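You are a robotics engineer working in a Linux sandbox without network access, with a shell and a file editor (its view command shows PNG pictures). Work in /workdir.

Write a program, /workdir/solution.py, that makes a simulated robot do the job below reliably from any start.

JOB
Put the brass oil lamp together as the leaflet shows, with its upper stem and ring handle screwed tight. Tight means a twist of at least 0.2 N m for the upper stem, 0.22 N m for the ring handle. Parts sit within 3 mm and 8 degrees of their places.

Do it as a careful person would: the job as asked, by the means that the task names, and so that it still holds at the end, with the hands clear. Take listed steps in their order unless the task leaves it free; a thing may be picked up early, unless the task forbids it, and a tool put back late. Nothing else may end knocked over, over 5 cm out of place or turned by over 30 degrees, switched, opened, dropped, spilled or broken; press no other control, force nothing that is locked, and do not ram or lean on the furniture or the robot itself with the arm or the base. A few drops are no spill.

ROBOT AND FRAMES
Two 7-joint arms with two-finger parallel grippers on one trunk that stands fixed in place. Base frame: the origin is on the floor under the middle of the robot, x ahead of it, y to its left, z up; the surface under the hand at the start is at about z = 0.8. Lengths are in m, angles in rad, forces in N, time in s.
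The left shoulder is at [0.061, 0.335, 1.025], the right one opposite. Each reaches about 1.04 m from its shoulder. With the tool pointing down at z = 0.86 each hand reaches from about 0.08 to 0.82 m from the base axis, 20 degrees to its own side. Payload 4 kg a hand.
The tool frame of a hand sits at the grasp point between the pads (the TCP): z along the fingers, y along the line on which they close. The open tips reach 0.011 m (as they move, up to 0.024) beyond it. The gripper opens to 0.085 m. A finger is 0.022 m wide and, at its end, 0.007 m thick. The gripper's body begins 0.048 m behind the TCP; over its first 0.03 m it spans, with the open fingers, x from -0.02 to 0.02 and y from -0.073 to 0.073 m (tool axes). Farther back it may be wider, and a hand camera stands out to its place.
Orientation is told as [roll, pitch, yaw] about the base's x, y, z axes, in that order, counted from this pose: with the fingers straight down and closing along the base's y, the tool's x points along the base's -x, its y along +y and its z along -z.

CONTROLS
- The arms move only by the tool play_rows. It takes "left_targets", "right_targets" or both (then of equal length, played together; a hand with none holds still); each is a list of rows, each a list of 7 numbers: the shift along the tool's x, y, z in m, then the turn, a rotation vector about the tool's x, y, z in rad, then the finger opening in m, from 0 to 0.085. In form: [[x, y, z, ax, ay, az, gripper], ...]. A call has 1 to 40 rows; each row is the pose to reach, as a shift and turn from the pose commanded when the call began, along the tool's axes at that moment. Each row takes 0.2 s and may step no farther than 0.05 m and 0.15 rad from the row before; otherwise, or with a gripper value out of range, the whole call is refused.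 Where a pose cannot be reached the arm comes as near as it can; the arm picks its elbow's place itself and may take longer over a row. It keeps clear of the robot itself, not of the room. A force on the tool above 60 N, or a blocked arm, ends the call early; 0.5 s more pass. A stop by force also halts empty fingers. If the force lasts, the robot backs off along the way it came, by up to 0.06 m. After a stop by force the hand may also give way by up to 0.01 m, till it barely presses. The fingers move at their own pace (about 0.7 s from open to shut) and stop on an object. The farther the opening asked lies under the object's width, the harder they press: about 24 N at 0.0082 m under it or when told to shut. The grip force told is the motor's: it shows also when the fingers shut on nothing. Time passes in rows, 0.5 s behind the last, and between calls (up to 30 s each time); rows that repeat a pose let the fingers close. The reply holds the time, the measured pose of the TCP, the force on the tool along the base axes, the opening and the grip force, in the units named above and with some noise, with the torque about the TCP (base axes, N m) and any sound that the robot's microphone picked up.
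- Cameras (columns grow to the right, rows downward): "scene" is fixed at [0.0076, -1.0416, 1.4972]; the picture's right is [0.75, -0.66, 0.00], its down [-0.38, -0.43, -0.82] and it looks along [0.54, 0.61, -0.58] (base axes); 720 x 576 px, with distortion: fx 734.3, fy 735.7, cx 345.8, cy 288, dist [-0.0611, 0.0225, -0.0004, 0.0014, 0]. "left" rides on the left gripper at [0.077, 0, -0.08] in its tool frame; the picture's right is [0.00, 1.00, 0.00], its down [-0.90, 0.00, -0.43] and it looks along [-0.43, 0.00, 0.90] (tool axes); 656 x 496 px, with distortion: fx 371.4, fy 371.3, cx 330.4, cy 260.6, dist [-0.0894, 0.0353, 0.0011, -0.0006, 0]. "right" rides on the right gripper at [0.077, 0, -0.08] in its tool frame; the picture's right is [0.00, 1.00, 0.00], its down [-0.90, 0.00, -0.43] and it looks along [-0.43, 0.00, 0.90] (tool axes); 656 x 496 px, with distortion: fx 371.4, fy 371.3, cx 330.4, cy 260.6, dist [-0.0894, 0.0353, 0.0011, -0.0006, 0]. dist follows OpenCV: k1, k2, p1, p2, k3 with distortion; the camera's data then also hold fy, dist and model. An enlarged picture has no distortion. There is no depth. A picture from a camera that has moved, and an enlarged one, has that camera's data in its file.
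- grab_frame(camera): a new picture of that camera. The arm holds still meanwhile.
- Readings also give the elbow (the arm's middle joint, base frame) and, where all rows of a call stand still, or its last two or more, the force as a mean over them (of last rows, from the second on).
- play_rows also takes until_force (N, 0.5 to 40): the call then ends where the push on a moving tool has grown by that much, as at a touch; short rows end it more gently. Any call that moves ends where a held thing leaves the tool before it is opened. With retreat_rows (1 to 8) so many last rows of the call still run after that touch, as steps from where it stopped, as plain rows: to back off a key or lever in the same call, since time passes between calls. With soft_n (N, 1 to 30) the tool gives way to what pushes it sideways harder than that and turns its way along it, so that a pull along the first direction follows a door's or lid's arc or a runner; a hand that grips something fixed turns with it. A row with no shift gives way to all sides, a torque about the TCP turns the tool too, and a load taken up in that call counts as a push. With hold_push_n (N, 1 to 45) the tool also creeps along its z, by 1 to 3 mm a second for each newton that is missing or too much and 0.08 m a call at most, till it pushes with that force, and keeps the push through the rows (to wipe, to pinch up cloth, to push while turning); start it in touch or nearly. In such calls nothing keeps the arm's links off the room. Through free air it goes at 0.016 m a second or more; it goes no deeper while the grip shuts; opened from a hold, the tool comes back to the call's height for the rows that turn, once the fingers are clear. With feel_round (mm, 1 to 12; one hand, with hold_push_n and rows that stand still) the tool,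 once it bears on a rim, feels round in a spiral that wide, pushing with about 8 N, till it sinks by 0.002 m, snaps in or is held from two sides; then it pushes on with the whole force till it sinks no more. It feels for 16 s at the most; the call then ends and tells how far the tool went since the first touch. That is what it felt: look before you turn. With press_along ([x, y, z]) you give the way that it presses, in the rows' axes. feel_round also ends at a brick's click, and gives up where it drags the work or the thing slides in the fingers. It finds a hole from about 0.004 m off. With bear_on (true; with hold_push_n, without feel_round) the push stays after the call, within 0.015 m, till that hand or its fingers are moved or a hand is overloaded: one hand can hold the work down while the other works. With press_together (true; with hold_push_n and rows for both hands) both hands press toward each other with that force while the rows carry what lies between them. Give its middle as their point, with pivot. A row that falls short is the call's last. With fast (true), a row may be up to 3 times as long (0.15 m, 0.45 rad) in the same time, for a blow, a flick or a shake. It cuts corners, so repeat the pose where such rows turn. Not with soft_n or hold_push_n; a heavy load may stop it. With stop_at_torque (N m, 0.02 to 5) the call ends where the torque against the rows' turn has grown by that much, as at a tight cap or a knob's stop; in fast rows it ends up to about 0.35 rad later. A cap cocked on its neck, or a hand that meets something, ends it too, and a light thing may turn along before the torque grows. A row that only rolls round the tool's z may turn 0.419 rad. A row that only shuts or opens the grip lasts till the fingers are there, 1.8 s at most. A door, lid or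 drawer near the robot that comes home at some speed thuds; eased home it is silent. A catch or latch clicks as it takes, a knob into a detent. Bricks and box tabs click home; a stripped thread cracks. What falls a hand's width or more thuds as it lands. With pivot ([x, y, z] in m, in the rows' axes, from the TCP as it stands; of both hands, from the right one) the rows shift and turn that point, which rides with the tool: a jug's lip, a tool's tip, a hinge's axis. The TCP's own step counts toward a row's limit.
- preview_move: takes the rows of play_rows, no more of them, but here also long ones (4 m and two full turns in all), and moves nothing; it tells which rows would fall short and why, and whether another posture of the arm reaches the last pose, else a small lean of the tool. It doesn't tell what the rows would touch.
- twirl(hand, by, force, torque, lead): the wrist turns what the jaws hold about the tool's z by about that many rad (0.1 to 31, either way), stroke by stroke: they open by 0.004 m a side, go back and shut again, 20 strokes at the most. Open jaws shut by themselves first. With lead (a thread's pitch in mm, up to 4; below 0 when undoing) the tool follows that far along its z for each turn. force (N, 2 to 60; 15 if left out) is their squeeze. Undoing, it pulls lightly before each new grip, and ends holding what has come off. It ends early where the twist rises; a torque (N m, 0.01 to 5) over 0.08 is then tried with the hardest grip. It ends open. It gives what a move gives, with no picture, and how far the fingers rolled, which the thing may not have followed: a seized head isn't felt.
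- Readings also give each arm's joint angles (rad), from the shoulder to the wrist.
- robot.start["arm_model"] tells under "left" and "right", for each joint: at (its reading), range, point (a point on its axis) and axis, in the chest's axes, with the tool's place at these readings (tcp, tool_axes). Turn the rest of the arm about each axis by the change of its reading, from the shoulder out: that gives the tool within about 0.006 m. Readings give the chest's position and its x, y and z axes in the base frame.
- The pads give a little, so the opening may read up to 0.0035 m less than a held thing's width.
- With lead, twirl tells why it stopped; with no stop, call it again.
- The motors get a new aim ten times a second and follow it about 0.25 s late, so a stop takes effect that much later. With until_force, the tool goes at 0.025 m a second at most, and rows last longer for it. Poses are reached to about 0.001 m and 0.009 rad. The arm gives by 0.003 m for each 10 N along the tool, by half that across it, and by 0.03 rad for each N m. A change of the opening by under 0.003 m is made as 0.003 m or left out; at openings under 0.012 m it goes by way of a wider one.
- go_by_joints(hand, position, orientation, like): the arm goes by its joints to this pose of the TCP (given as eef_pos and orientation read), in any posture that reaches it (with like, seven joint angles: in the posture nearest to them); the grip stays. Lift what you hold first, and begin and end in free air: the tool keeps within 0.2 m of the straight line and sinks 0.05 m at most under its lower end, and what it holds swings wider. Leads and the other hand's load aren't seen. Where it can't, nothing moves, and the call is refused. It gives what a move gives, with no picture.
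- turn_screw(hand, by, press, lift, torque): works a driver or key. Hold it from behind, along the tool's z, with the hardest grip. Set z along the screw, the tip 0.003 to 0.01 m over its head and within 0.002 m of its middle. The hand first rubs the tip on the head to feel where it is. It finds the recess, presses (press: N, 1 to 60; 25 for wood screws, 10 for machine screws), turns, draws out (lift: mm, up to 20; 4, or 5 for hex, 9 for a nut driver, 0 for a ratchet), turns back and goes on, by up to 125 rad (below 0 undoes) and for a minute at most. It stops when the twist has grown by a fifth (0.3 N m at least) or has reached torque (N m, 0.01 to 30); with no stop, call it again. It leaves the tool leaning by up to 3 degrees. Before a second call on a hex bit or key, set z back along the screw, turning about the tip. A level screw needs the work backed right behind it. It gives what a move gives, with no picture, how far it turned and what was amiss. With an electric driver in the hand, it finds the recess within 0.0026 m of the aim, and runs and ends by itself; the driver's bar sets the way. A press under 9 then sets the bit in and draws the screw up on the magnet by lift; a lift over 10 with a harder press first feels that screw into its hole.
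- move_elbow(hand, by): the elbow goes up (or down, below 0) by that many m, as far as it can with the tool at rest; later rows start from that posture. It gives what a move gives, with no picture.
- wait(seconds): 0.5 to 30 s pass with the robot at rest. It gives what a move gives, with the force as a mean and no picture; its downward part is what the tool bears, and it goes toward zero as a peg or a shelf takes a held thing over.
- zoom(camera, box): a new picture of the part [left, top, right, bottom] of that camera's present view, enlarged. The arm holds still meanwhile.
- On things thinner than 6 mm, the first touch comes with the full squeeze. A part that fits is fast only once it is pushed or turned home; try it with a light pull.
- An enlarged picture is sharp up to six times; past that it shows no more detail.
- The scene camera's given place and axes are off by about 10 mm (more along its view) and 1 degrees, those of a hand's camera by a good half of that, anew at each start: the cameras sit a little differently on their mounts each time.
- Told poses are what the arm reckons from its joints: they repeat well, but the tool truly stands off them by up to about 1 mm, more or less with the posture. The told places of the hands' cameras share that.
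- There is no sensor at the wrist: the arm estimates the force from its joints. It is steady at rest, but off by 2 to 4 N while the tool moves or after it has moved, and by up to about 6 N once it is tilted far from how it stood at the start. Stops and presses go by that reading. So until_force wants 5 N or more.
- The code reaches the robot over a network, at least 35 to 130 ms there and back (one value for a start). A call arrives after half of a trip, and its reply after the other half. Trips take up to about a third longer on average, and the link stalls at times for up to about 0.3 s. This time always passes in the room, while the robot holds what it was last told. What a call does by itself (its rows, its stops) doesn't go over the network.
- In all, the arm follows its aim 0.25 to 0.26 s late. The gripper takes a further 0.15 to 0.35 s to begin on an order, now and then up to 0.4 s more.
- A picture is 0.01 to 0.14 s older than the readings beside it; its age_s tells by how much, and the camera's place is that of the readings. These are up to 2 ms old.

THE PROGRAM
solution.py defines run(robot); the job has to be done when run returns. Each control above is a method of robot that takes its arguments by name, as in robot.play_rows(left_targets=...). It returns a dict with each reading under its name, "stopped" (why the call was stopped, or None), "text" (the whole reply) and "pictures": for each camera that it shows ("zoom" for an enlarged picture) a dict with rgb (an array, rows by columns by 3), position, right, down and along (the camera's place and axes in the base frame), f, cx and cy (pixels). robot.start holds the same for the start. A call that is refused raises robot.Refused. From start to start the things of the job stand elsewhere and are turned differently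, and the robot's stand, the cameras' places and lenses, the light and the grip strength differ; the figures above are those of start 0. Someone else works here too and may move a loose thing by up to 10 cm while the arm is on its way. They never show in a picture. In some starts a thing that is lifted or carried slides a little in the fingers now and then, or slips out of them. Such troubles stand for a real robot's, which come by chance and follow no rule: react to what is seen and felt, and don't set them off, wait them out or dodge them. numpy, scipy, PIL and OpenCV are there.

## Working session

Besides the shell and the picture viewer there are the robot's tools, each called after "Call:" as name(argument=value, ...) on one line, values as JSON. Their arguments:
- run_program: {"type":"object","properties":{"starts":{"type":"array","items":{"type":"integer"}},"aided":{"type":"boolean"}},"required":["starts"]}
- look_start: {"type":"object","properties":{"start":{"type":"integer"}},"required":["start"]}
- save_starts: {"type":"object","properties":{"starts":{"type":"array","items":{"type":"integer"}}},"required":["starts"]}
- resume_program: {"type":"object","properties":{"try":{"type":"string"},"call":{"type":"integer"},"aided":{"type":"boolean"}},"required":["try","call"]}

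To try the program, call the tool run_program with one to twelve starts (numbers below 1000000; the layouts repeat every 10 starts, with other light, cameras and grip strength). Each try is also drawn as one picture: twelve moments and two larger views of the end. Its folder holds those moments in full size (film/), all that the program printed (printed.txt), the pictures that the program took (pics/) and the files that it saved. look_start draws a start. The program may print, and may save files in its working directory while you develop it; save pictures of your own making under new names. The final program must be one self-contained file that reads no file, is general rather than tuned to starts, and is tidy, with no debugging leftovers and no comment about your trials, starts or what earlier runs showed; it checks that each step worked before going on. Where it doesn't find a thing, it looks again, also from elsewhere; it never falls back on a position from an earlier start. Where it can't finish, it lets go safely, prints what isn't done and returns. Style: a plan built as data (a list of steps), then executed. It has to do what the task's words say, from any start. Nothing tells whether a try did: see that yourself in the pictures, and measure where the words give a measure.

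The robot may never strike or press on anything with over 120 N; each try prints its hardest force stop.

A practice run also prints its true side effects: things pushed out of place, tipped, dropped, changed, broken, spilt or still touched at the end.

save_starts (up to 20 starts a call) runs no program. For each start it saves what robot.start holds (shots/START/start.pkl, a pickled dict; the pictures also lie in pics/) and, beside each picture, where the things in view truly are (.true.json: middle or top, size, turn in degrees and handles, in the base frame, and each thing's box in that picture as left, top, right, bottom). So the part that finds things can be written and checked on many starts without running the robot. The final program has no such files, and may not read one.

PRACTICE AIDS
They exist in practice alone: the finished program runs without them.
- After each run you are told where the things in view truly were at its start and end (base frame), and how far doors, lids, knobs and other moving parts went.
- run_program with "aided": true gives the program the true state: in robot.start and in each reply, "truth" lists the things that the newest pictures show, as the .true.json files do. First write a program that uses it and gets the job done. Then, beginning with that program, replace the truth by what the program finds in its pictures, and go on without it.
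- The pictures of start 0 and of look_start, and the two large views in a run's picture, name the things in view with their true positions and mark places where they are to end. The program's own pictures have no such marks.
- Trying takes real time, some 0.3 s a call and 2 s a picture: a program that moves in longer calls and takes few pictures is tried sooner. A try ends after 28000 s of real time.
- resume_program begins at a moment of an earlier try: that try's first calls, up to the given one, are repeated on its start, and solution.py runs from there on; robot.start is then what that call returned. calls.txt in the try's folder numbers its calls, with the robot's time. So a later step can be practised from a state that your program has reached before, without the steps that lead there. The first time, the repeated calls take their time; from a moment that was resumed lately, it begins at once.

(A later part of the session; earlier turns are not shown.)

```bash
cd /workdir; cat src/j_find.py src/k_grasp.py src/l_moves.py
```

```text
# ---------------------------------------------------------------- where wide pictures show brass

PLAN_CELL = 2.5 * MM
LARGE = (PAN, FOOT, FONT, BAR)


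@dataclass(eq=False)
class Site:
    """A place that deserves a close look, with the sorts of part that may lie there."""
    centre: np.ndarray
    radius: float
    kinds: list
    views: list = field(default_factory=list)
    verdict: tuple = (None, None, 0.0)


def brass_plan(bench, views):
    """For each cell of the table's plan, how well the views agree that brass stands over it, and at what height."""
    heights = bench.table + np.arange(6, 50, 2.5) * MM
    total = np.zeros((len(heights), *field_points(PLAN_CELL).shape), np.uint16)
    for view in views:
        covered = np.zeros(view.size[::-1], np.uint8)
        for thing in bench.things:
            silhouette(view, *thing.body, covered)
        for layer, z in zip(total, heights):
            layer += onto_field(view, view.brass * (1 - covered[..., None]), z, PLAN_CELL)
    brass = total[..., 0] / np.maximum(total[..., 1], np.float32(640))
    brass *= heights[:, None, None] > bench.ground(np.dstack([field_points(PLAN_CELL), brass[0]])) + 4 * MM
    return brass.max(0), np.tensordot(heights, brass ** 6, 1) / (brass ** 6 + 1e-9).sum(0)


def footprint(points, shape):
    """Marks the cells of a plan under points that are given from its corner."""
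    mask = np.zeros(shape, np.uint8)
    mask[tuple(np.clip((points[:, :2] / PLAN_CELL).round().astype(int), 0, np.array(shape) - 1).T)] = 1
    return cv2.morphologyEx(mask, cv2.MORPH_CLOSE, np.ones((3, 3)))


def find_sites(bench, views, wanted):
    """Places where the wanted sorts of part may lie, the likeliest first."""
    plan, height = brass_plan(bench, views)
    spots, sites = np.dstack([field_points(PLAN_CELL), height]), []

    def claim(points):
        plan[cv2.dilate(footprint(points - (*FIELD_ORIGIN, 0), plan.shape), np.ones((5, 5))) > 0] = 0.3

    for thing in bench.things:
        claim(apply(thing.T, thing.kind.shape.cloud(2 * MM)))
    for kind in (kind for kind in LARGE if kind in wanted):
        matches = []
        for turn in spin(np.arange(0, 2 * np.pi / kind.turns, 4 * DEG) if kind.turns else np.zeros(1)):
            inside = footprint(apply(turn, kind.shape.cloud(2 * MM)) + 32 * PLAN_CELL, (65, 65))
            beside = cv2.dilate(inside, np.ones((7, 7))) - cv2.dilate(inside, np.ones((3, 3)))
            score = cv2.filter2D(plan, -1, inside / inside.sum() - beside / beside.sum())
            matches.append((score.max(), spots[np.unravel_index(score.argmax(), plan.shape)], turn))
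        score, centre, turn = max(matches, key=lambda match: match[0])
        if score > 0.15:
            claim(apply(turn, kind.shape.cloud(2 * MM)) + centre)
            sites.append(Site(np.r_[centre[:2], bench.ground(centre[None])[0] + kind.height / 2], kind.shape.radius + 0.012, [kind]))
    small, peaks = list(dict.fromkeys(kind for kind in wanted if kind not in LARGE)), []
    smooth = cv2.GaussianBlur(plan, (0, 0), 0.8) * (np.abs(bench.ground(spots) - bench.table) < 0.05)
    while small and smooth.max() > 0.55:
        top = np.unravel_index(smooth.argmax(), plan.shape)
        labels = ndimage.label(smooth > smooth[top] - 0.15)[0]
        blob = (labels == labels[top]) & (np.linalg.norm((spots - spots[top])[..., :2], axis=2) < 0.075)
        if ndimage.distance_transform_edt(blob).max() * PLAN_CELL < 0.033:
            centre = spots[blob].mean(0)
            near_mat = np.mean([bench.ground(centre[None], border)[0] > bench.table for border in (0.03, 0.06, 0.1, 0.15)])
            peaks.append((smooth[top] + 0.3 * near_mat, Site(centre, 0.05, small)))
        labels = ndimage.label(smooth > 0.5)[0]
        smooth[cv2.dilate(blob.astype(np.uint8), np.ones((5, 5))) > 0] = 0
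        smooth[(labels == labels[top]) & (cv2.dilate(blob.astype(np.uint8), np.ones((13, 13))) > 0)] = 0
    return sites + [site for _, site in sorted(peaks, key=lambda peak: -peak[0])]


@functools.cache
def resting(kind):
    """The rotations in which a sort of part stays put on a level top, the upright one first."""
    centre = kind.shape.cloud(2.5 * MM).mean(0)
    planes = ConvexHull(kind.shape.vertices - centre).equations
    under = -planes[:, :3] * planes[:, 3:]
    steady = planes[(under @ planes[:, :3].T + planes[:, 3]).max(1) < 0.05 * MM]
    for nudge in rot(np.r_[np.eye(3), -np.eye(3)] * 8 * DEG):
        met = (steady[:, :3] @ nudge @ planes[:, :3].T / -planes[:, 3]).argmax(1)
        steady = steady[angle_between(planes[met, :3], steady[:, :3]) < 35 * DEG]
    downs = [-UP]
    for down in steady[np.argsort(-steady[:, 3]), :3]:
        alike = spin(np.arange(0, 1, 1 / (kind.turns or 72)) * 2 * np.pi)[:, :3, :3] @ down
        alike = np.r_[alike, alike * (1, 1, -1)] if kind.flips else alike
        if kind is not FOOT and angle_between(alike[:, None], downs).min() > 20 * DEG:
            downs.append(down)
    return [swing(down, -UP) for down in downs]


# ---------------------------------------------------------------- telling which part lies at a site, and how

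LOOSE, LEVEL = (4 * MM,) * 3 + (0.2,) * 3, (4 * MM,) * 3 + (0.004, 0.004, 0.2)


class Outlines:
    """The brass in a site's pictures on a coarse grid, for trying silhouettes against."""
    HALF, SHIFT = 80, 40

    def __init__(self, bench, site):
        self.site, self.cell = site, site.radius / 50
        self.steps = np.mgrid[-24:25:1.5, -24:25:1.5, -18:25:1.5].reshape(3, -1).T * self.cell
        self.maps, size = [], 2 * self.HALF
        known = [apply(T, shape.cloud(1.5 * MM)) for shape, T in bench.bodies()[len(bench.mats):]
                 if np.linalg.norm(apply(T, shape.middle) - site.centre) < shape.radius + 3 * site.radius]
        for view in site.views:
            uv, depth = view.project(site.centre)
            scale = depth / view.K[0, 0] / self.cell
            crop = cv2.warpAffine(cv2.blur(view.brass, (max(1, round(1 / scale)),) * 2),
                                  np.c_[np.eye(2) * scale, self.HALF - uv * scale], (size, size)) / np.float32(255)

            def cells(points, view=view, uv=uv, scale=scale):
                return ((view.project(points)[0] - uv) * scale).round().astype(int)

            evidence = 2 * crop[..., 0] - crop[..., 1]
            for points in known:
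                evidence *= 1 - self.splat(cells(points) + self.HALF, (size, size))
            moved = np.clip(cells(site.centre + self.steps) + self.SHIFT, 0, 2 * self.SHIFT)
            self.maps.append((cells, np.pad(evidence, size), moved @ (1, 2 * self.SHIFT + 1)))

    @staticmethod
    def splat(cells, size):
        mask = np.zeros((size[1] + 4, size[0] + 4), np.float32)
        mask[tuple((cells[((cells >= 0) & (cells < size)).all(1)] + 2).T[::-1])] = 1
        return cv2.morphologyEx(mask, cv2.MORPH_CLOSE, np.ones((3, 3)))[2:-2, 2:-2]

    def match(self, kind, R, middle):
        """Where a part so turned covers most brass and least else: that area, its share of the silhouette and the pose."""
        cloud = kind.shape.cloud(1.5 * MM if kind not in LARGE else 2 * MM)
        points = (cloud[(cloud[:, 2] >= kind.brass[0] * MM) & (cloud[:, 2] <= kind.brass[1] * MM)] - kind.shape.middle) @ R.T + middle
        total, area = 0, 0
        for cells, evidence, moved in self.maps:
            at = cells(points) - cells(middle)
            low, size = at.min(0), np.ptp(at, axis=0) + 1
            mask, (x, y) = self.splat(at - low, size), low + 3 * self.HALF - self.SHIFT
            window = evidence[y:y + size[1] + 2 * self.SHIFT, x:x + size[0] + 2 * self.SHIFT]
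            total, area = total + cv2.matchTemplate(window, mask, cv2.TM_CCORR).ravel()[moved], area + mask.sum()
        best = total.argmax()
        return Match(kind, total[best], total[best] / area, R, self.site.centre + self.steps[best])

    def climb(self, match):
        """Turns a match while that makes it better."""
        axes = np.eye(3)[:3 if match.kind.turns else 2]
        for angle in np.array([20, 20, 10, 10, 5]) * DEG * min(1, 0.04 / match.kind.shape.radius):
            tried = [self.match(match.kind, match.R @ turn, match.middle) for turn in rot(np.r_[axes, -axes] * angle)]
            match = max([match, *tried], key=lambda match: match.area)
        return match


@dataclass
class Match:
    kind: Kind
    area: float
    share: float
    R: np.ndarray
    middle: np.ndarray


def attitudes(kind, R):
    """Rotations that stand for all the ways in which a part may rest so."""
    on_end = abs(R[2, 2]) > 0.999
    period = 2 * np.pi / kind.turns if on_end and kind.turns else 2 * np.pi
    count = 1 if on_end and not kind.turns else int(np.ceil(period / np.clip(8 * MM / kind.shape.radius, 6 * DEG, 30 * DEG)))
    return spin(np.arange(count) * period / count)[:, :3, :3] @ R


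def settled(bench, kind, T, views, slack, without=()):
    """A guess at a part's pose, fitted to its close pictures."""
    guess = Guess(kind.shape, T, slack)
    fit([guess], views, bench.bodies(without), np.multiply((3, 2, 1.2, 0.7, 0.5), 2 if kind in LARGE else 1), 0.7 * MM)
    return guess


def recognise(bench, site):
    """The missing part that best explains a site's pictures and how well they bear it out, or (None, 0)."""
    kinds = [kind for kind in site.kinds if kind in bench.missing]
    if len(site.views) < 2 or not kinds:
        return None, 0.0
    outlines, level, free = Outlines(bench, site), [], []
    for kind, R in ((kind, R) for kind in kinds for R in resting(kind)):
        tried = sorted((outlines.match(kind, R, site.centre) for R in attitudes(kind, R)), key=lambda match: -match.area)
        level += tried[:1] + [match for match in tried if angle_between(match.R[:, 2], tried[0].R[:, 2]) > 120 * DEG][:1]
    most = max(100, *(match.area for match in level))
    for match in sorted((outlines.climb(match) for match in level if match.area > 0.55 * most), key=lambda match: -match.area):
        if not any(other.kind is match.kind and angle_between(other.R[:, 2], match.R[:, 2]) < 12 * DEG for other in free):
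            free.append(match)
    free = [match for match in free if match.area > 0.7 * free[0].area][:8]
    rated = []
    for match in free + [match for match in level if match.area > 0.5 * most and any(match.kind is other.kind for other in free)]:
        on_end = abs(match.R[2, 2]) > 0.9999
        guess = settled(bench, match.kind, pose(match.R, match.middle - match.R @ match.kind.shape.middle), site.views,
                        LEVEL if on_end else LOOSE)
        evidence = (guess.borne.sum() - 0.3 * guess.shown.sum()) * (1 + 0.1 * on_end + 0.1 * (guess.T[2, 2] > 0.8))
        rated.append((evidence, guess.support, Thing(match.kind, guess.T)))
    for view in site.views:
        view.forget()
    note('rated', site.centre / MM, len(site.views), *[(t.kind.name, np.degrees(np.arccos(min(1, t.T[2, 2]))), e / MM, s) for e, s, t in sorted(rated, key=lambda r: -r[0])[:3]])  # dev
    _, support, thing = max(rated, key=lambda entry: entry[0], default=(0, 0.0, None))
    return thing, support


def verdict(bench, site):
    """What recognise makes of a site; it is asked again only where something has changed."""
    near = [thing for thing in bench.things if np.linalg.norm(thing.middle - site.centre) < thing.kind.shape.radius + 1.5 * site.radius]
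    known, thing, _ = site.verdict
    if known != (len(site.views), near) or (thing and thing.kind not in bench.missing):
        site.verdict = (len(site.views), near), *recognise(bench, site)
    return site.verdict[1:]


def overlaps(bench, thing):
    """Whether a thing would lie in the place of a known one."""
    tree = cKDTree(apply(thing.T, thing.kind.shape.cloud(3 * MM)))
    others = [apply(other.T, other.kind.shape.cloud(3 * MM)) for other in bench.things if other is not thing]
    return any((tree.query(points, distance_upper_bound=0.01)[0] < 2.5 * MM).sum() > 0.2 * min(tree.n, len(points)) for points in others)


def accept(bench, sites):
    """Notes the parts that the pictures of these sites bear out, the clearest first; gives the sites that are left."""
    for least in (0.62, 0.55, 0.5, 0.47):
        for site in list(sites):
            thing, support = verdict(bench, site)
            if support > least and not overlaps(bench, thing):
                bench.add(thing)
                sites = [other for other in sites if other is not site]
    return sites


# ---------------------------------------------------------------- choosing how to take a part and put it down

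BACK_OFF = np.array([8, 18, 30, 45]) * MM


@functools.cache
def grasps(kind):
    """Ways to hold a sort of part: tool poses in its frame, the widths held and how poor each is."""
    rows = []
    for width, closing, low, high in np.array(kind.grips) * MM:
        tip, spots = fingertip(width), np.outer(np.linspace(low, high, 5), UP)
        for pitch, across, depth in itertools.product(np.arange(-120, 181, 10) * DEG, (-6, 0, 6), (4, 8, 13)):
            G = pose(rot(UP * (closing / MM - 90) * DEG) @ TOOL_DOWN @ rot(pitch * EY), spots[2])
            G = G @ pose(p=(across * MM, 0, depth * MM - tip))
            x, _, z = apply(inv(G), spots).T
            touch = ramp(np.minimum(11 * MM - np.abs(x), tip - z), 0, 4.5 * MM).mean()
            if touch > 0.45:
                rows.append((G, width, 2 * (1 - touch) + 0.01 * abs(across) + 0.25 * min(abs(pitch - 44 * DEG), 1.5)))
    G, widths, costs = map(np.array, zip(*rows))
    fits = np.zeros(len(G), bool)
    for width in np.unique(widths):
        fits[widths == width] = hand_room(G[widths == width], width + 4 * MM, kind.shape.cloud(2.5 * MM), 2 * MM) > 1.5 * MM
    return G[fits], widths[fits], costs[fits]


def look_alikes(kind):
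    """The turns of a sort of part that make no difference to a grip."""
    count = kind.turns if kind.turns in (2, 4) else 24
    turns = spin(np.arange(count) * 2 * np.pi / count)
    return np.r_[turns, turns @ upside_down(kind)] if kind.flips else turns


def upside_down(kind):
    return pose(np.diag([1.0, -1.0, -1.0]), UP * kind.height)


@dataclass
class Stance:
    """How the hand stands at a part: it comes or goes open by way of back, and laden by way of above."""
    cost: float
    tool: np.ndarray
    part: np.ndarray
    opening: float
    back: np.ndarray
    above: np.ndarray
    q_back: np.ndarray
    q_above: np.ndarray


class Stances:
    """All the ways in which one arm can hold a part at any of some poses, with a straight rise from there."""

    def __init__(self, bench, arm, thing, poses, rise, holds, widths, extra=0.0):
        self.bench, self.arm, self.kind = bench, arm, thing.kind
        self.poses, self.rise, self.widths = poses, rise, widths
        self.tools = poses @ holds[:, None]
        self.rough = np.full(self.tools.shape[:2], np.inf)
        for n, tools in enumerate(self.tools):
            clear = bench.above_ground(tools, hand_corners(widths[n] + 4 * MM))
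            some = clear > 1.5 * MM
            if some.any():
                self.rough[n, some] = self.reaches(tools[some])[1].min(1) + 0.8 * ramp(clear[some], 5 * MM, 1.5 * MM) ** 2
        self.rough += extra
        self.bound = self.rough.min(1)
        centre = apply(poses[0], thing.kind.shape.middle)
        points = np.concatenate([bench.cloud([thing]), Space.of_arm(arm.other, arm.other.rest)])
        away = np.linalg.norm(points - centre, axis=1) - np.linalg.norm(poses[:, :3, 3] - poses[0, :3, 3], axis=1).max()
        self.points = np.r_[points[away < 0.08], thin_out(points[(away >= 0.08) & (away < 0.45)], 8 * MM)]
        self.tree = cKDTree(self.points)

    def reaches(self, tools):
        q, low = self.arm.chain.postures(tools)
        high = self.arm.chain.postures(shifted(tools, UP * self.rise))[1]
        return q, (low + high) / 2 + 0.08 * effort(q, self.arm.q)

    def best(self, n):
        """The best stance with the n-th hold, or None."""
        options = np.argsort(self.rough[n])[:np.isfinite(self.rough[n]).sum()]
        room = hand_room(self.tools[n, options], self.widths[n] + 6 * MM, self.points, 10 * MM)
        costs = np.where(room > 1.5 * MM, self.rough[n, options] + self.cramped(room), np.inf)
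        best = None
        for k in np.argsort(costs)[:4]:
            if costs[k] < (best.cost if best else np.inf):
                stance = self.checked(n, options[k])
                best = stance if stance and (not best or stance.cost < best.cost) else best
        return best

    @staticmethod
    def cramped(room):
        return ramp(room, 10 * MM, 1.5 * MM) ** 2

    def follow(self, q, tools):
        """The postures along these tool poses if they are easy and free, else None."""
        chain = self.arm.chain
        path = chain.follow(q, tools)
        if path is None or np.isinf(chain.strain(path)).any():
            return None
        return path if self.tree.query(chain.spine(path), distance_upper_bound=0.08)[0].min() > 0.07 else None

    def checked(self, n, k):
        tool, width = self.tools[n, k], self.widths[n]
        above = shifted(tool, np.outer(np.linspace(0, self.rise, 2 + int(self.rise / 0.015)), UP))
        laden = hand_room(above, width, self.points, 10 * MM).min()
        (q,), (costs,) = self.reaches(tool[None])
        paths = (self.follow(start, above[[0, len(above) // 2, -1]]) for start in q[np.argsort(costs)[:min(3, np.isfinite(costs).sum())]])
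        rising = next((path for path in paths if path is not None), None) if laden > 1.5 * MM else None
        if rising is None:
            return None
        own, best = apply(self.poses[k], self.kind.shape.cloud(3 * MM)), None
        ways = [(-tool[:3, 2], 0.0), (UP, 0.1)]
        ways += [(tool[:3, 0], 0.5), (-tool[:3, 0], 0.5)] if self.rise == 0 else []
        for spare, (way, extra) in itertools.product((18 * MM, 11 * MM, 6 * MM), ways):
            cost = self.rough[n, k] + extra + 0.7 * ramp(spare, 18 * MM, 6 * MM) ** 2
            if best and cost + self.cramped(laden) >= best.cost:
                continue
            opening, back = min(width + spare, WIDE_OPEN), shifted(tool, np.outer(np.r_[0, BACK_OFF], way))
            room = min(hand_room(back, opening, self.points, 10 * MM).min(), hand_room(back[1:], opening, own, 3 * MM).min() * 4,
                       self.bench.above_ground(back, hand_corners(opening)).min() * 3, laden)
            cost += self.cramped(room)
            leaving = self.follow(rising[0], back[-1:]) if room > 1.5 * MM and not (best and cost >= best.cost) else None
            if leaving is not None:
                best = Stance(cost, tool, self.poses[k], opening, back[-1], above[-1], leaving[-1], rising[-1])
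        return best


@dataclass
class Goal:
    """Poses at which a part may end, how far above them it sets out, and what each costs."""
    poses: np.ndarray
    rise: float
    extra: np.ndarray | float = 0.0
    lean: float = np.pi


@dataclass
class Transfer:
    cost: float
    arm: Arm
    width: float
    pick: Stance
    place: Stance


def plan_transfer(bench, arm, thing, goal, beat=np.inf):
    """The best way for one arm to take a thing to a goal, or None."""
    holds, widths, costs = grasps(thing.kind)
    some = angle_between(holds[:, :3, 2], -UP) <= goal.lean
    holds, widths, costs = holds[some], widths[some], costs[some]
    lever = np.cross(thing.T[2, :3], thing.kind.shape.cloud(3 * MM).mean(0) - holds[:, :3, 3])
    costs = costs + np.linalg.norm(lever, axis=1) / 0.05 * (abs(thing.T[2, 2]) < 0.8)
    picks = Stances(bench, arm, thing, thing.T @ look_alikes(thing.kind), 0.035, holds, widths)
    some = np.nonzero(np.isfinite(picks.bound))[0]
    if not len(some):
        return None
    places = Stances(bench, arm, thing, goal.poses, goal.rise, holds[some], widths[some], goal.extra)
    bound, best = (costs + picks.bound)[some] + places.bound, None
    for m in np.argsort(bound):
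        if bound[m] >= beat:
            break
        n = some[m]
        place = places.best(m)
        pick = place and bound[m] - places.bound[m] + place.cost < beat and picks.best(n)
        if pick and costs[n] + pick.cost + place.cost < beat:
            best = Transfer(costs[n] + pick.cost + place.cost, arm, widths[n], pick, place)
            beat = best.cost - 0.1
    return best


# ---------------------------------------------------------------- getting about and choosing where to look from

OUTLOOKS = tool_pose((0, 0, 0), *np.reshape(np.meshgrid(np.arange(16) * np.pi / 8,
                                                       np.array([-50, -30, -10, 15, 35, 55, 75]) * DEG), (2, -1)))
CLEAR_OF_FINGERS = unit((0, -0.2, 1))


def travel(bench, arm, q):
    """Takes an arm round everything to a posture."""
    route = Space(bench, arm).route(arm.q, q)
    if route is None:
        raise Trouble("there is no free way for the arm")
    for node in route[1:]:
        go_evenly(arm, node)


def make_way(bench, arm):
    if effort(arm.q, arm.rest) > 0.25:
        travel(bench, arm, arm.rest)


def posture_for(arm, tool):
    """An easy posture near the present one that reaches a pose, or None."""
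    (q,), (costs,) = arm.chain.postures(tool[None])
    best = np.argmin(costs + 0.15 * effort(q, arm.q))
    path = arm.chain.follow(q[best], [tool]) if np.isfinite(costs[best]) else None
    return None if path is None else path[-1]


def vantages(bench, arm, centre, radius, distances, worth, without=(), haste=0.35):
    """Free postures in which an arm's camera sees the ball about centre, the best first.

    worth gives a cost for each direction from there to the camera.
    """
    cameras = OUTLOOKS @ CAMERA
    towards, points = -cameras[:, :3, :3] @ CLEAR_OF_FINGERS, bench.cloud([*without, arm.load], 6 * MM) - centre
    along = points @ towards.T
    in_the_way = (along > radius) & (along < max(distances)) & ((points ** 2).sum(1)[:, None] - along ** 2 < (0.8 * radius) ** 2)
    cost = worth(towards) + 3 * np.minimum(in_the_way.sum(0) * (3 * MM / radius) ** 2, 1)
    tools = np.concatenate([shifted(OUTLOOKS, centre + distance * towards - cameras[:, :3, 3]) for distance in distances])
    q, strain = arm.chain.postures(tools)
    total = strain + haste * effort(q, arm.q) + np.concatenate([cost + 0.3 * n for n in range(len(distances))])[:, None]
    space = Space(bench, arm)
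    for k in np.argsort(total.min(1))[:min(40, np.isfinite(total.min(1)).sum())]:
        path = arm.chain.follow(q[k, total[k].argmin()], tools[k:k + 1])
        if path is not None and space.room(path)[0] > Space.MARGIN:
            yield path[0]


def look_from(bench, arm, postures):
    """Goes to the first of these postures to which there is a free way; tells whether there was one."""
    space = Space(bench, arm)
    for q in itertools.islice(postures, 5):
        route = space.route(arm.q, q)
        if route:
            for node in route[1:]:
                go_evenly(arm, node)
            return True
    return False


def choose_rest(bench, arm, spot):
    """Has an arm wait from now on at its own side, where its camera watches the lamp at this spot."""
    wanted = unit((-0.3, SIDE[arm.hand], 0.55))
    places = vantages(bench, arm, spot + 0.18 * UP, 0.03, (0.38, 0.42), lambda towards: 4 * angle_between(towards, wanted),
                      [bench.part(FOOT)], haste=0.0)
    arm.rest = next(places, arm.rest)
```

```bash
cd /workdir; cat src/m_look.py src/n_handle.py
```

```text
# ---------------------------------------------------------------- the survey, and close looks at single parts

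SURVEY = ((0.52, 0.42, 0, 35), (0.69, 0.40, -25, 30), (0.70, 0.22, 0, 30), (0.61, 0.03, -25, 27),
          (0.50, 0.02, 45, 35), (0.55, 0.20, 80, 15), (0.45, 0.20, 0, 55), (0.56, 0.30, -70, 20))
SURVEY_HEIGHT, PARKED = 0.33, (0.40, 0.45, 0.36)


def survey_poses(bench, arm):
    side = SIDE[arm.hand]
    return [tool_pose((x, y * side, bench.table + SURVEY_HEIGHT), yaw * side * DEG, tilt * DEG) for x, y, yaw, tilt in SURVEY]


def survey(bench, arms):
    """Pictures the table in pairs from many sides, sets the cameras by that and maps what stands there."""
    for arm in arms.values():
        parked = tool_pose(np.multiply(PARKED, (1, SIDE[arm.hand], 1)) + bench.table * UP, 0, 25 * DEG)
        arm.line(shifted(arm.T, (parked - arm.T)[:3, 3] * (0, 0, 1)), 0.04)
        arm.rest = posture_for(arm, parked)
    firsts, seconds = [], []
    for arm in arms.values():
        make_way(bench, arm.other)
        for tool in survey_poses(bench, arm):
            q = posture_for(arm, tool)
            if q is not None:
                go_evenly(arm, q)
                firsts.append(arm.frame())
                arm.line(arm.T @ pose(p=0.04 * SIDE[arm.hand] * EY), 0.04)
                seconds.append(arm.frame())
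                keep(firsts[-1], "survey"), keep(seconds[-1], "survey")  # dev
    bench.table = calibrate(arms, firsts, bench.table)
    for arm in arms.values():
        balance(arm, firsts, bench.table)
    clouds = [stereo_points(a, arms[b.hand].correct(b)) for a, b in zip(firsts, seconds)]
    bench.mats, bench.edge = find_mats(firsts, bench.table), find_edge(clouds, bench.table)
    relief = find_relief(firsts, clouds, bench.table)
    bench.clutter = clutter_points(bench, relief)
    take_stock(bench, arms, firsts, 4)
    bench.clutter = clutter_points(bench, relief)


def search(bench, arms, lost):
    """Pictures the table anew, strikes off what no longer lies where it did, and looks for all that is missing."""
    wide = []
    for arm in sorted(arms.values(), key=lambda arm: -effort(arm.q, arm.rest)):
        get_ready(bench, arm)
        for tool in survey_poses(bench, arm):
            postures = (posture_for(arm, shifted(tool, rise * UP)) for rise in (0.0, 0.05))
            if look_from(bench, arm, (q for q in postures if q is not None and Space(bench, arm).room(q[None])[0] > Space.MARGIN)):
                wide.append(arm.frame())
                keep(wide[-1], "wide")  # dev
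    for thing in bench.loose:
        thing.lost = thing not in [arm.load for arm in arms.values()] and brassiness(thing, wide) < 0.45
        note("brassiness", thing.kind.name, brassiness(thing, wide))  # dev
    bench.drop_lost()
    take_stock(bench, arms, wide, 4, [Site(thing.middle, max(0.05, thing.kind.shape.radius + 0.012), [thing.kind]) for thing in lost if thing.host])


def brassiness(thing, views):
    """How much like brass these views show the place of a thing."""
    points = apply(thing.T, thing.kind.shape.cloud(3 * MM))
    samples = [view.brass[tuple(uv[view.inside(uv)].astype(int).T[::-1])] for view in views for uv in [view.project(points)[0]]]
    brass, shown = np.concatenate(samples).sum(0) + 255.0
    return brass / shown


def get_ready(bench, arm):
    """Clears the way and the sight for an arm that is to look about."""
    make_way(bench, arm.other)
    if not arm.load:
        arm.fingers(WIDE_OPEN)


def take_stock(bench, arms, wide, rounds, hints=()):
    """Has close looks where wide pictures hint at missing parts, and notes those that are there."""
    seen = []
    for _ in range(rounds):
        sites = [next((old for old in seen if np.linalg.norm(old.centre - site.centre) < 8 * MM and site.kinds[0] in old.kinds), site)
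                 for site in find_sites(bench, wide, bench.missing)]
        sites = [site for site in (*hints, *sites) if site not in seen or (site.verdict[2] > 0.3 and len(site.views) < 6)]
        sites = sites[:len(bench.missing) + 1]
        note("sites", len(sites), [k.name for k in bench.missing])  # dev
        examine(bench, arms, sites)
        seen = accept(bench, sites + [site for site in seen if site not in sites])
        if not bench.missing or not sites:
            break


def shows(bench, arm, point, radius):
    """Whether a hand's camera has the ball about a point in its picture, clear of the fingers and of tall things."""
    camera = arm.T @ CAMERA
    x = apply(inv(camera), point)
    fingers = apply(inv(CAMERA), finger_shape(round(arm.gap / MM)).cloud(4 * MM))
    tall = bench.clutter[np.linalg.norm(bench.clutter - point, axis=1) > 2 * radius + 0.03]
    in_the_way = cKDTree(np.linspace(point, camera[:3, 3], 40)).query(tall, distance_upper_bound=0.02)[0] < 0.6 * radius
    return ((np.abs(x[:2]) + radius < x[2] * np.array([0.85, 0.62])).all() and in_the_way.sum() < 6
            and angle_between(fingers, x).min() * x[2] > radius)


def examine(bench, arms, sites):
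    """Takes close pictures of each site from sides that are new to it."""
    def novelty(site, towards):
        return np.min([angle_between(towards, view.eye - site.centre) for view in site.views] + [towards[..., 0] + 9], 0)

    middle = np.mean([T[1, 3] for _, T in bench.mats] or [0.0])
    wanted = {site: max(3, len(site.views) + 2) for site in sites}
    for arm in sorted(arms.values(), key=lambda arm: -effort(arm.q, arm.rest)):
        own = [site for site in sites if (site.centre[1] > middle) == (arm.hand == "left")]
        while own := [site for site in own if len(site.views) < wanted[site]]:
            seed = min(own, key=lambda site: (len(site.views), np.linalg.norm(site.centre - np.mean([s.centre for s in own], 0))))
            had = len(seed.views)
            get_ready(bench, arm)
            look_from(bench, arm, vantages(
                bench, arm, seed.centre, 0.04, (0.33, 0.38, 0.28) if len(own) > 2 else (0.26, 0.32, 0.38),
                lambda towards: 2 * np.abs(towards[:, 2] - 0.72) + 4 * ramp(novelty(seed, towards), 65 * DEG, 15 * DEG)))
            for site in own:
                towards = unit((arm.T @ CAMERA)[:3, 3] - site.centre)
                if shows(bench, arm, site.centre, min(0.5 * site.radius, 0.04)) and novelty(site, towards) > 22 * DEG:
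                    site.views.append(arm.zoom(site.centre, site.radius))
                    keep(site.views[-1], "site", centre=site.centre, radius=site.radius, kinds=[k.name for k in site.kinds])  # dev
            own = [site for site in own if site is not seed or len(site.views) > had]


def zoom_on(arm, points, border=8 * MM):
    """An enlarged picture that holds these points."""
    centre = (points.min(0) + points.max(0)) / 2
    return arm.zoom(centre, 1.1 * np.linalg.norm(points - centre, axis=1).max() + border)


def grounded(bench, kind, R, middle):
    """The pose in which a part so turned rests on the table or mat with its middle over a point."""
    T = pose(R, middle - R @ kind.shape.middle)
    low = apply(T, kind.shape.vertices)
    return shifted(T, UP * (bench.ground(low, 0.0) - low[:, 2]).max())


# ---------------------------------------------------------------- measuring parts in the hand and on the lamp

IN_HAND = (2.5 * MM, 0.4 * MM, 2.5 * MM, 0.015, 0.1, 0.015)
SEATED = (1.5 * MM, 1.5 * MM, 1.5 * MM, 0.04, 0.04, 0.05)
SLIDES = [pose(rot(EY * turn), (x, 0, z)) for x, z, turn in itertools.product((-7 * MM, 0, 7 * MM), (0, 8 * MM), (-0.25, 0, 0.25))]
SHOVES = [shifted(spin(turn), (x, y, 0)) for x, y, turn in
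          ((0, 0, 0.15), (0, 0, -0.15), (0, 0, 0.3), (0, 0, -0.3), (8 * MM, 0, 0), (-8 * MM, 0, 0), (0, 8 * MM, 0), (0, -8 * MM, 0))]


def standing(thing, rise=1 * MM):
    """A guess at a thing that can only have shifted and turned on its spot."""
    return Guess(*thing.body, (2.5 * MM, 2.5 * MM, rise, 1e-4, 1e-4, 0.1 if thing.kind.turns else 1e-4))


def fit_again(guess, starts, views, others, drifts=1 * MM):
    """The guess, or one fitted from another of these starts that the pictures bear out clearly better."""
    best = guess
    for T in starts if guess.support < 0.5 else ():
        other = Guess(guess.shape, T, guess.slack, guess.frame)
        fit([other], views, others, (5, 3, 1.5, 0.8), drifts)
        best = other if other.support > max(best.support, guess.support + 0.08) and other.shown.sum() > 0.5 * guess.shown.sum() else best
    return best


def departure(before, thing, after):
    """How far a thing's surface has gone from one pose to another, at the most."""
    points = thing.kind.shape.cloud(6 * MM)
    if not thing.kind.turns:
        after = after @ spin(-heading(inv(before) @ after))
    return np.linalg.norm(apply(after, points) - apply(before, points), axis=1).max()


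def sight(bench, arm, host, mouth):
    """Measures with both cameras how the held thing sits in the fingers and where its host stands; gives the larger change."""
    thing = arm.load
    views = [zoom_on(eye, np.r_[thing.corners, mouth + 0.012 * np.r_[np.eye(3), -np.eye(3)]], 4 * MM) for eye in (arm, arm.other)]
    [keep(v, "sight", kind=thing.kind.name, T=thing.T, tool=arm.T, host=host.kind.name, H=host.T, others=[(t.kind.name, t.T) for t in bench.things if t not in (thing, host)]) for v in views]  # dev
    others, drifts = [*bench.bodies([thing, host]), *fingers_in(views[0])], (0.0, 1.5 * MM)
    held, lamp = Guess(*thing.body, IN_HAND, arm.T), standing(host)
    fit([held, lamp], views, others, (4, 2.5, 1.5, 0.8, 0.5), drifts)
    if min(held.support, lamp.support) < 0.5:
        note("poor sight", held.borne / held.shown, lamp.borne / lamp.shown)  # dev
        held = fit_again(held, arm.T @ np.array(SLIDES) @ arm.hold, views, [*others, host.body], drifts)
        lamp = fit_again(lamp, host.T @ np.array(SHOVES), views, [*others, (held.shape, held.T)], drifts)
        fit([held, lamp], views, others, (2.5, 1.5, 0.8, 0.5), drifts)
    D = inv(arm.T) @ held.T @ inv(thing.T) @ arm.T  # dev
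    note("sight", thing.kind.name, held.borne / held.shown, D[:3, 3] / MM, rotvec(D[:3, :3]) / DEG, "lamp", lamp.borne / lamp.shown, (lamp.shown / MM).round(), (lamp.T - host.T)[:3, 3] / MM, heading(lamp.T @ inv(host.T)) / DEG)  # dev
    if not held.clear:
        raise Trouble(f"the pictures don't show the {thing.kind.name} in the fingers")
    change = max(departure(thing.T, thing, held.T), departure(host.T, host, lamp.T))
    arm.hold, thing.T = inv(arm.T) @ held.T, held.T
    if not lamp.clear:
        raise Trouble(f"the pictures don't show the {host.kind.name} where it stood")
    bench.move(host, lamp.T)
    return change


def astray(bench, arms, things, views):
    """Measures the lamp in these views; gives the things that they don't show in their seats, with how much they show of each."""
    hosts = [thing for thing in bench.things if thing in [other.host for other in things]]
    guesses = {thing: standing(thing) if thing in hosts or thing.kind in (FONT, BAR) else Guess(*thing.body, SEATED)
               for thing in dict.fromkeys([*bench.done.values(), *things]) if thing in hosts or thing in things}
    others = bench.bodies(guesses) + [arm.body for arm in arms.values()]
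    fit(list(guesses.values()), views, others, (4, 2.5, 1.5, 0.8), 1.5 * MM)
    [keep(v, "check", others=[(t.kind.name, t.T) for t in bench.things], fitted=[(t.kind.name, g.T) for t, g in guesses.items()]) for v in views]  # dev
    doubtful = {}
    for thing, guess in guesses.items():
        off = apply(guess.T, thing.kind.shape.middle) - thing.middle
        note("check", thing.kind.name, guess.borne / guess.shown, (guess.shown / MM).round(), off / MM, rotvec(guess.T[:3, :3] @ thing.T[:3, :3].T) / DEG)  # dev
        if guess.clear and (thing in hosts or thing.kind in (FONT, BAR)):
            bench.move(thing, guess.T)
        if thing in things and not (guess.clear and np.linalg.norm(off[:2]) < 4 * MM and abs(off[2]) < 2.8 * MM):
            doubtful[thing] = guess.shown.max()
    return doubtful


def check_seats(bench, arms, needed):
    """Checks that these parts sit on the lamp, and so do the loosely held ones in sight; looks closer where in doubt."""
    things = [thing for thing in bench.things if thing in needed or (thing.host and thing.kind in (WICK, SHADE))]
    views = [zoom_on(arm, np.concatenate([thing.corners for thing in things]), 15 * MM) for arm in arms.values()]
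    sites = {thing: Site(thing.middle, thing.kind.shape.radius + 0.025, [thing.kind])
             for thing, shown in astray(bench, arms, things, views).items() if thing in needed or shown > 45 * MM}
    examine(bench, arms, list(sites.values()))
    for thing, site in sites.items():
        thing.lost = not site.views or bool(astray(bench, arms, [thing], site.views))
    lost = [thing.kind.name for thing in sites if thing.lost]
    if lost:
        raise Trouble(f"not in its seat: {', '.join(lost)}")


# ---------------------------------------------------------------- taking and putting down

def creep(arm, goal, pace, force):
    """Goes straight to a pose by so much a row; tells whether a touch stopped it."""
    return arm.line(goal, pace, until_force=force)


def withdraw(arm):
    """Draws a hand straight out of a tight place: upward with its load, or else open and the way it came."""
    stance, arm.stance = arm.stance, None
    if stance and arm.load:
        arm.line(shifted(arm.T, (stance.above - arm.T)[2, 3] * UP), 0.008)
    elif stance:
        arm.fingers(stance.opening)
        arm.line(shifted(arm.T, (stance.back - stance.tool)[:3, 3]), 0.012)


def reach_round(bench, arm, thing, stance, eyes, rise):
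    """Brings the open fingers round a thing, after a last look at it."""
    make_way(bench, arm.other)
    arm.fingers(stance.opening)
    travel(bench, arm, stance.q_back)
    arm.line(stance.back)
    guess, views = standing(thing, rise), [zoom_on(eye, thing.corners) for eye in eyes]
    [keep(v, "close", kind=thing.kind.name, T=thing.T) for v in views]  # dev
    guess.slack = (*guess.slack[:5], 0.1 if thing.kind.turns or thing.T[2, 2] < 0.99 else 1e-4)
    fit([guess], views, bench.bodies([thing]) + fingers_in(views[0]), (4, 2.5, 1.5, 0.8), (0.0, 1.5 * MM)[:len(views)])
    change, moved = guess.T @ inv(thing.T), departure(thing.T, thing, guess.T)
    note("pick", thing.kind.name, arm.hand, guess.borne / guess.shown, (guess.shown / MM).round(), (apply(change, thing.middle) - thing.middle) / MM, heading(change) / DEG)  # dev
    thing.T, thing.lost = guess.T, not guess.clear
    if thing.lost or moved > 6 * MM:
        raise Trouble(f"the {thing.kind.name} is not where it was")
    arm.line(change @ stance.back)
    arm.stance = stance
    if creep(arm, change @ stance.tool, 5 * MM, 12):
        thing.lost = not thing.host
        raise Trouble(f"the fingers met something on the way to the {thing.kind.name}")


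def pick(bench, transfer, thing):
    arm, stance = transfer.arm, transfer.pick
    reach_round(bench, arm, thing, stance, [arm], 0.2 * MM)
    arm.fingers(0)
    note("gripped", arm.gap / MM, transfer.width / MM)  # dev
    if abs(arm.gap - transfer.width) > 4.5 * MM:
        thing.lost = True
        raise Trouble(f"the fingers missed the {thing.kind.name}")
    arm.load, arm.hold = thing, inv(stance.tool) @ stance.part
    arm.origin = arm.T @ arm.hold
    withdraw(arm)


def let_go(arm):
    arm.load = None
    withdraw(arm)


def carry(bench, arm, stance):
    make_way(bench, arm.other)
    travel(bench, arm, stance.q_above)
    arm.line(stance.above)


def set_down(bench, arm, stance):
    """Carries the held thing to a place on the table, lowers it till it rests there and lets go."""
    carry(bench, arm, stance)
    arm.stance = stance
    creep(arm, shifted(stance.part @ inv(arm.hold), -1 * MM * UP), 2 * MM, 7)
    arm.load.T = stance.part
    let_go(arm)


def stance_with_load(bench, arm, goal):
    """The best way to put down at a goal what an arm holds, as it holds it; or None."""
    return Stances(bench, arm, arm.load, goal.poses, goal.rise, inv(arm.hold)[None], [arm.gap], goal.extra).best(0)


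# ---------------------------------------------------------------- sliding a part into its seat

def showing_pose(bench, arm, mouth):
    """The nearest free pose beside the present one at which the held thing does not hide mouth from the hand's camera."""
    own = np.r_[apply(arm.hold, arm.load.kind.shape.cloud(3 * MM)), finger_shape(round(arm.gap / MM)).cloud(3 * MM)]
    ways = spin(np.arange(12) * np.pi / 6)[:, :3, 0]
    space = Space(bench, arm)
    for T in shifted(arm.T, np.concatenate([[np.zeros(3)], *(ways * r for r in np.arange(0.01, 0.09, 0.006))])):
        local = apply(inv(T), mouth) - CAMERA[:3, 3]
        if angle_between(own - CAMERA[:3, 3], local).min() * np.linalg.norm(local) > 11 * MM:
            path = arm.chain.follow(arm.q, between(arm.T, T, 0.015))
            if path is not None and space.room(path).min() > 5 * MM:
                return T
    return arm.T


def slide_in(arm, stance, tool, depth, short):
    """Lowers the held part by depth towards the tool pose at which it is seated, stopping short of it; tells whether it went in."""
    arm.line(shifted(tool, (depth + 10 * MM) * UP), 0.01)
    arm.stance = stance
    arm.line(shifted(tool, (depth + 4 * MM) * UP), 2 * MM)
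    note("over", (arm.T - tool)[:3, 3] / MM - (0, 0, depth / MM + 4))  # dev
    touched = creep(arm, shifted(tool, max(depth - 8 * MM, short) * UP), 1 * MM, 6)
    note("entry", touched, (arm.T - tool)[:3, 3] / MM - (0, 0, depth / MM))  # dev
    if not touched and (arm.T - tool)[2, 3] > short + 1 * MM:
        touched = creep(arm, shifted(tool, short * UP), 3 * MM if depth > 20 * MM else 1 * MM, 10)
        note("slide", touched, (arm.T - tool)[:3, 3] / MM)  # dev
    keep(arm.other.zoom(arm.load.middle, 0.04), "watch")  # dev
    return not touched or (arm.T - tool)[2, 3] < min(short + 4 * MM, depth - 4 * MM)


# ---------------------------------------------------------------- screwing

LEAD = 1.6 * MM


def wring(arm, by, step, limit):
    """Grips, rolls clockwise and opens again; gives the twist that the fingers held and the middle of their way."""
    arm.fingers(0)
    start = arm.T
    stopped = arm.roll(by, step, LEAD, stop_at_torque=limit)
    moment, middle = arm.read("moment")[2], (start + arm.T)[:3, 3] / 2
    arm.fingers(arm.stance.opening)
    note("wring", by, stopped, "twist", moment - arm.read("moment")[2], middle / MM, arm.roll_left)  # dev
    return moment - arm.read("moment")[2], stopped, middle


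def tighten(arm, needed):
    """Gives short firm turns till the twist is well over what is needed; gives the greatest twist measured."""
    best = 0.0
    for _ in range(8):
        twist = wring(arm, 0.07, 0.035, 1.9 * needed)[0]
        best = max(best, twist)
        if best > 1.45 * needed or best < 0.08:
            break
    return best


def wind_home(arm, needed):
    """Turns what stands between the fingers by half turns till it is tight; tells whether it got so."""
    axis = arm.T[:3, 3]
    for _ in range(20):
        if arm.roll_left < np.pi - 0.3:
            arm.roll(-np.pi, 0.4)
            arm.line(shifted(arm.T, (axis - arm.T[:3, 3]) * (1, 1, 0)))
        twist, stopped, middle = wring(arm, min(np.pi, arm.roll_left - 0.4), 0.2, needed + 0.03)
        axis = axis if stopped else middle
        if (stopped or twist > 0.13) and tighten(arm, needed) > 1.15 * needed:
            return True
    return False
```

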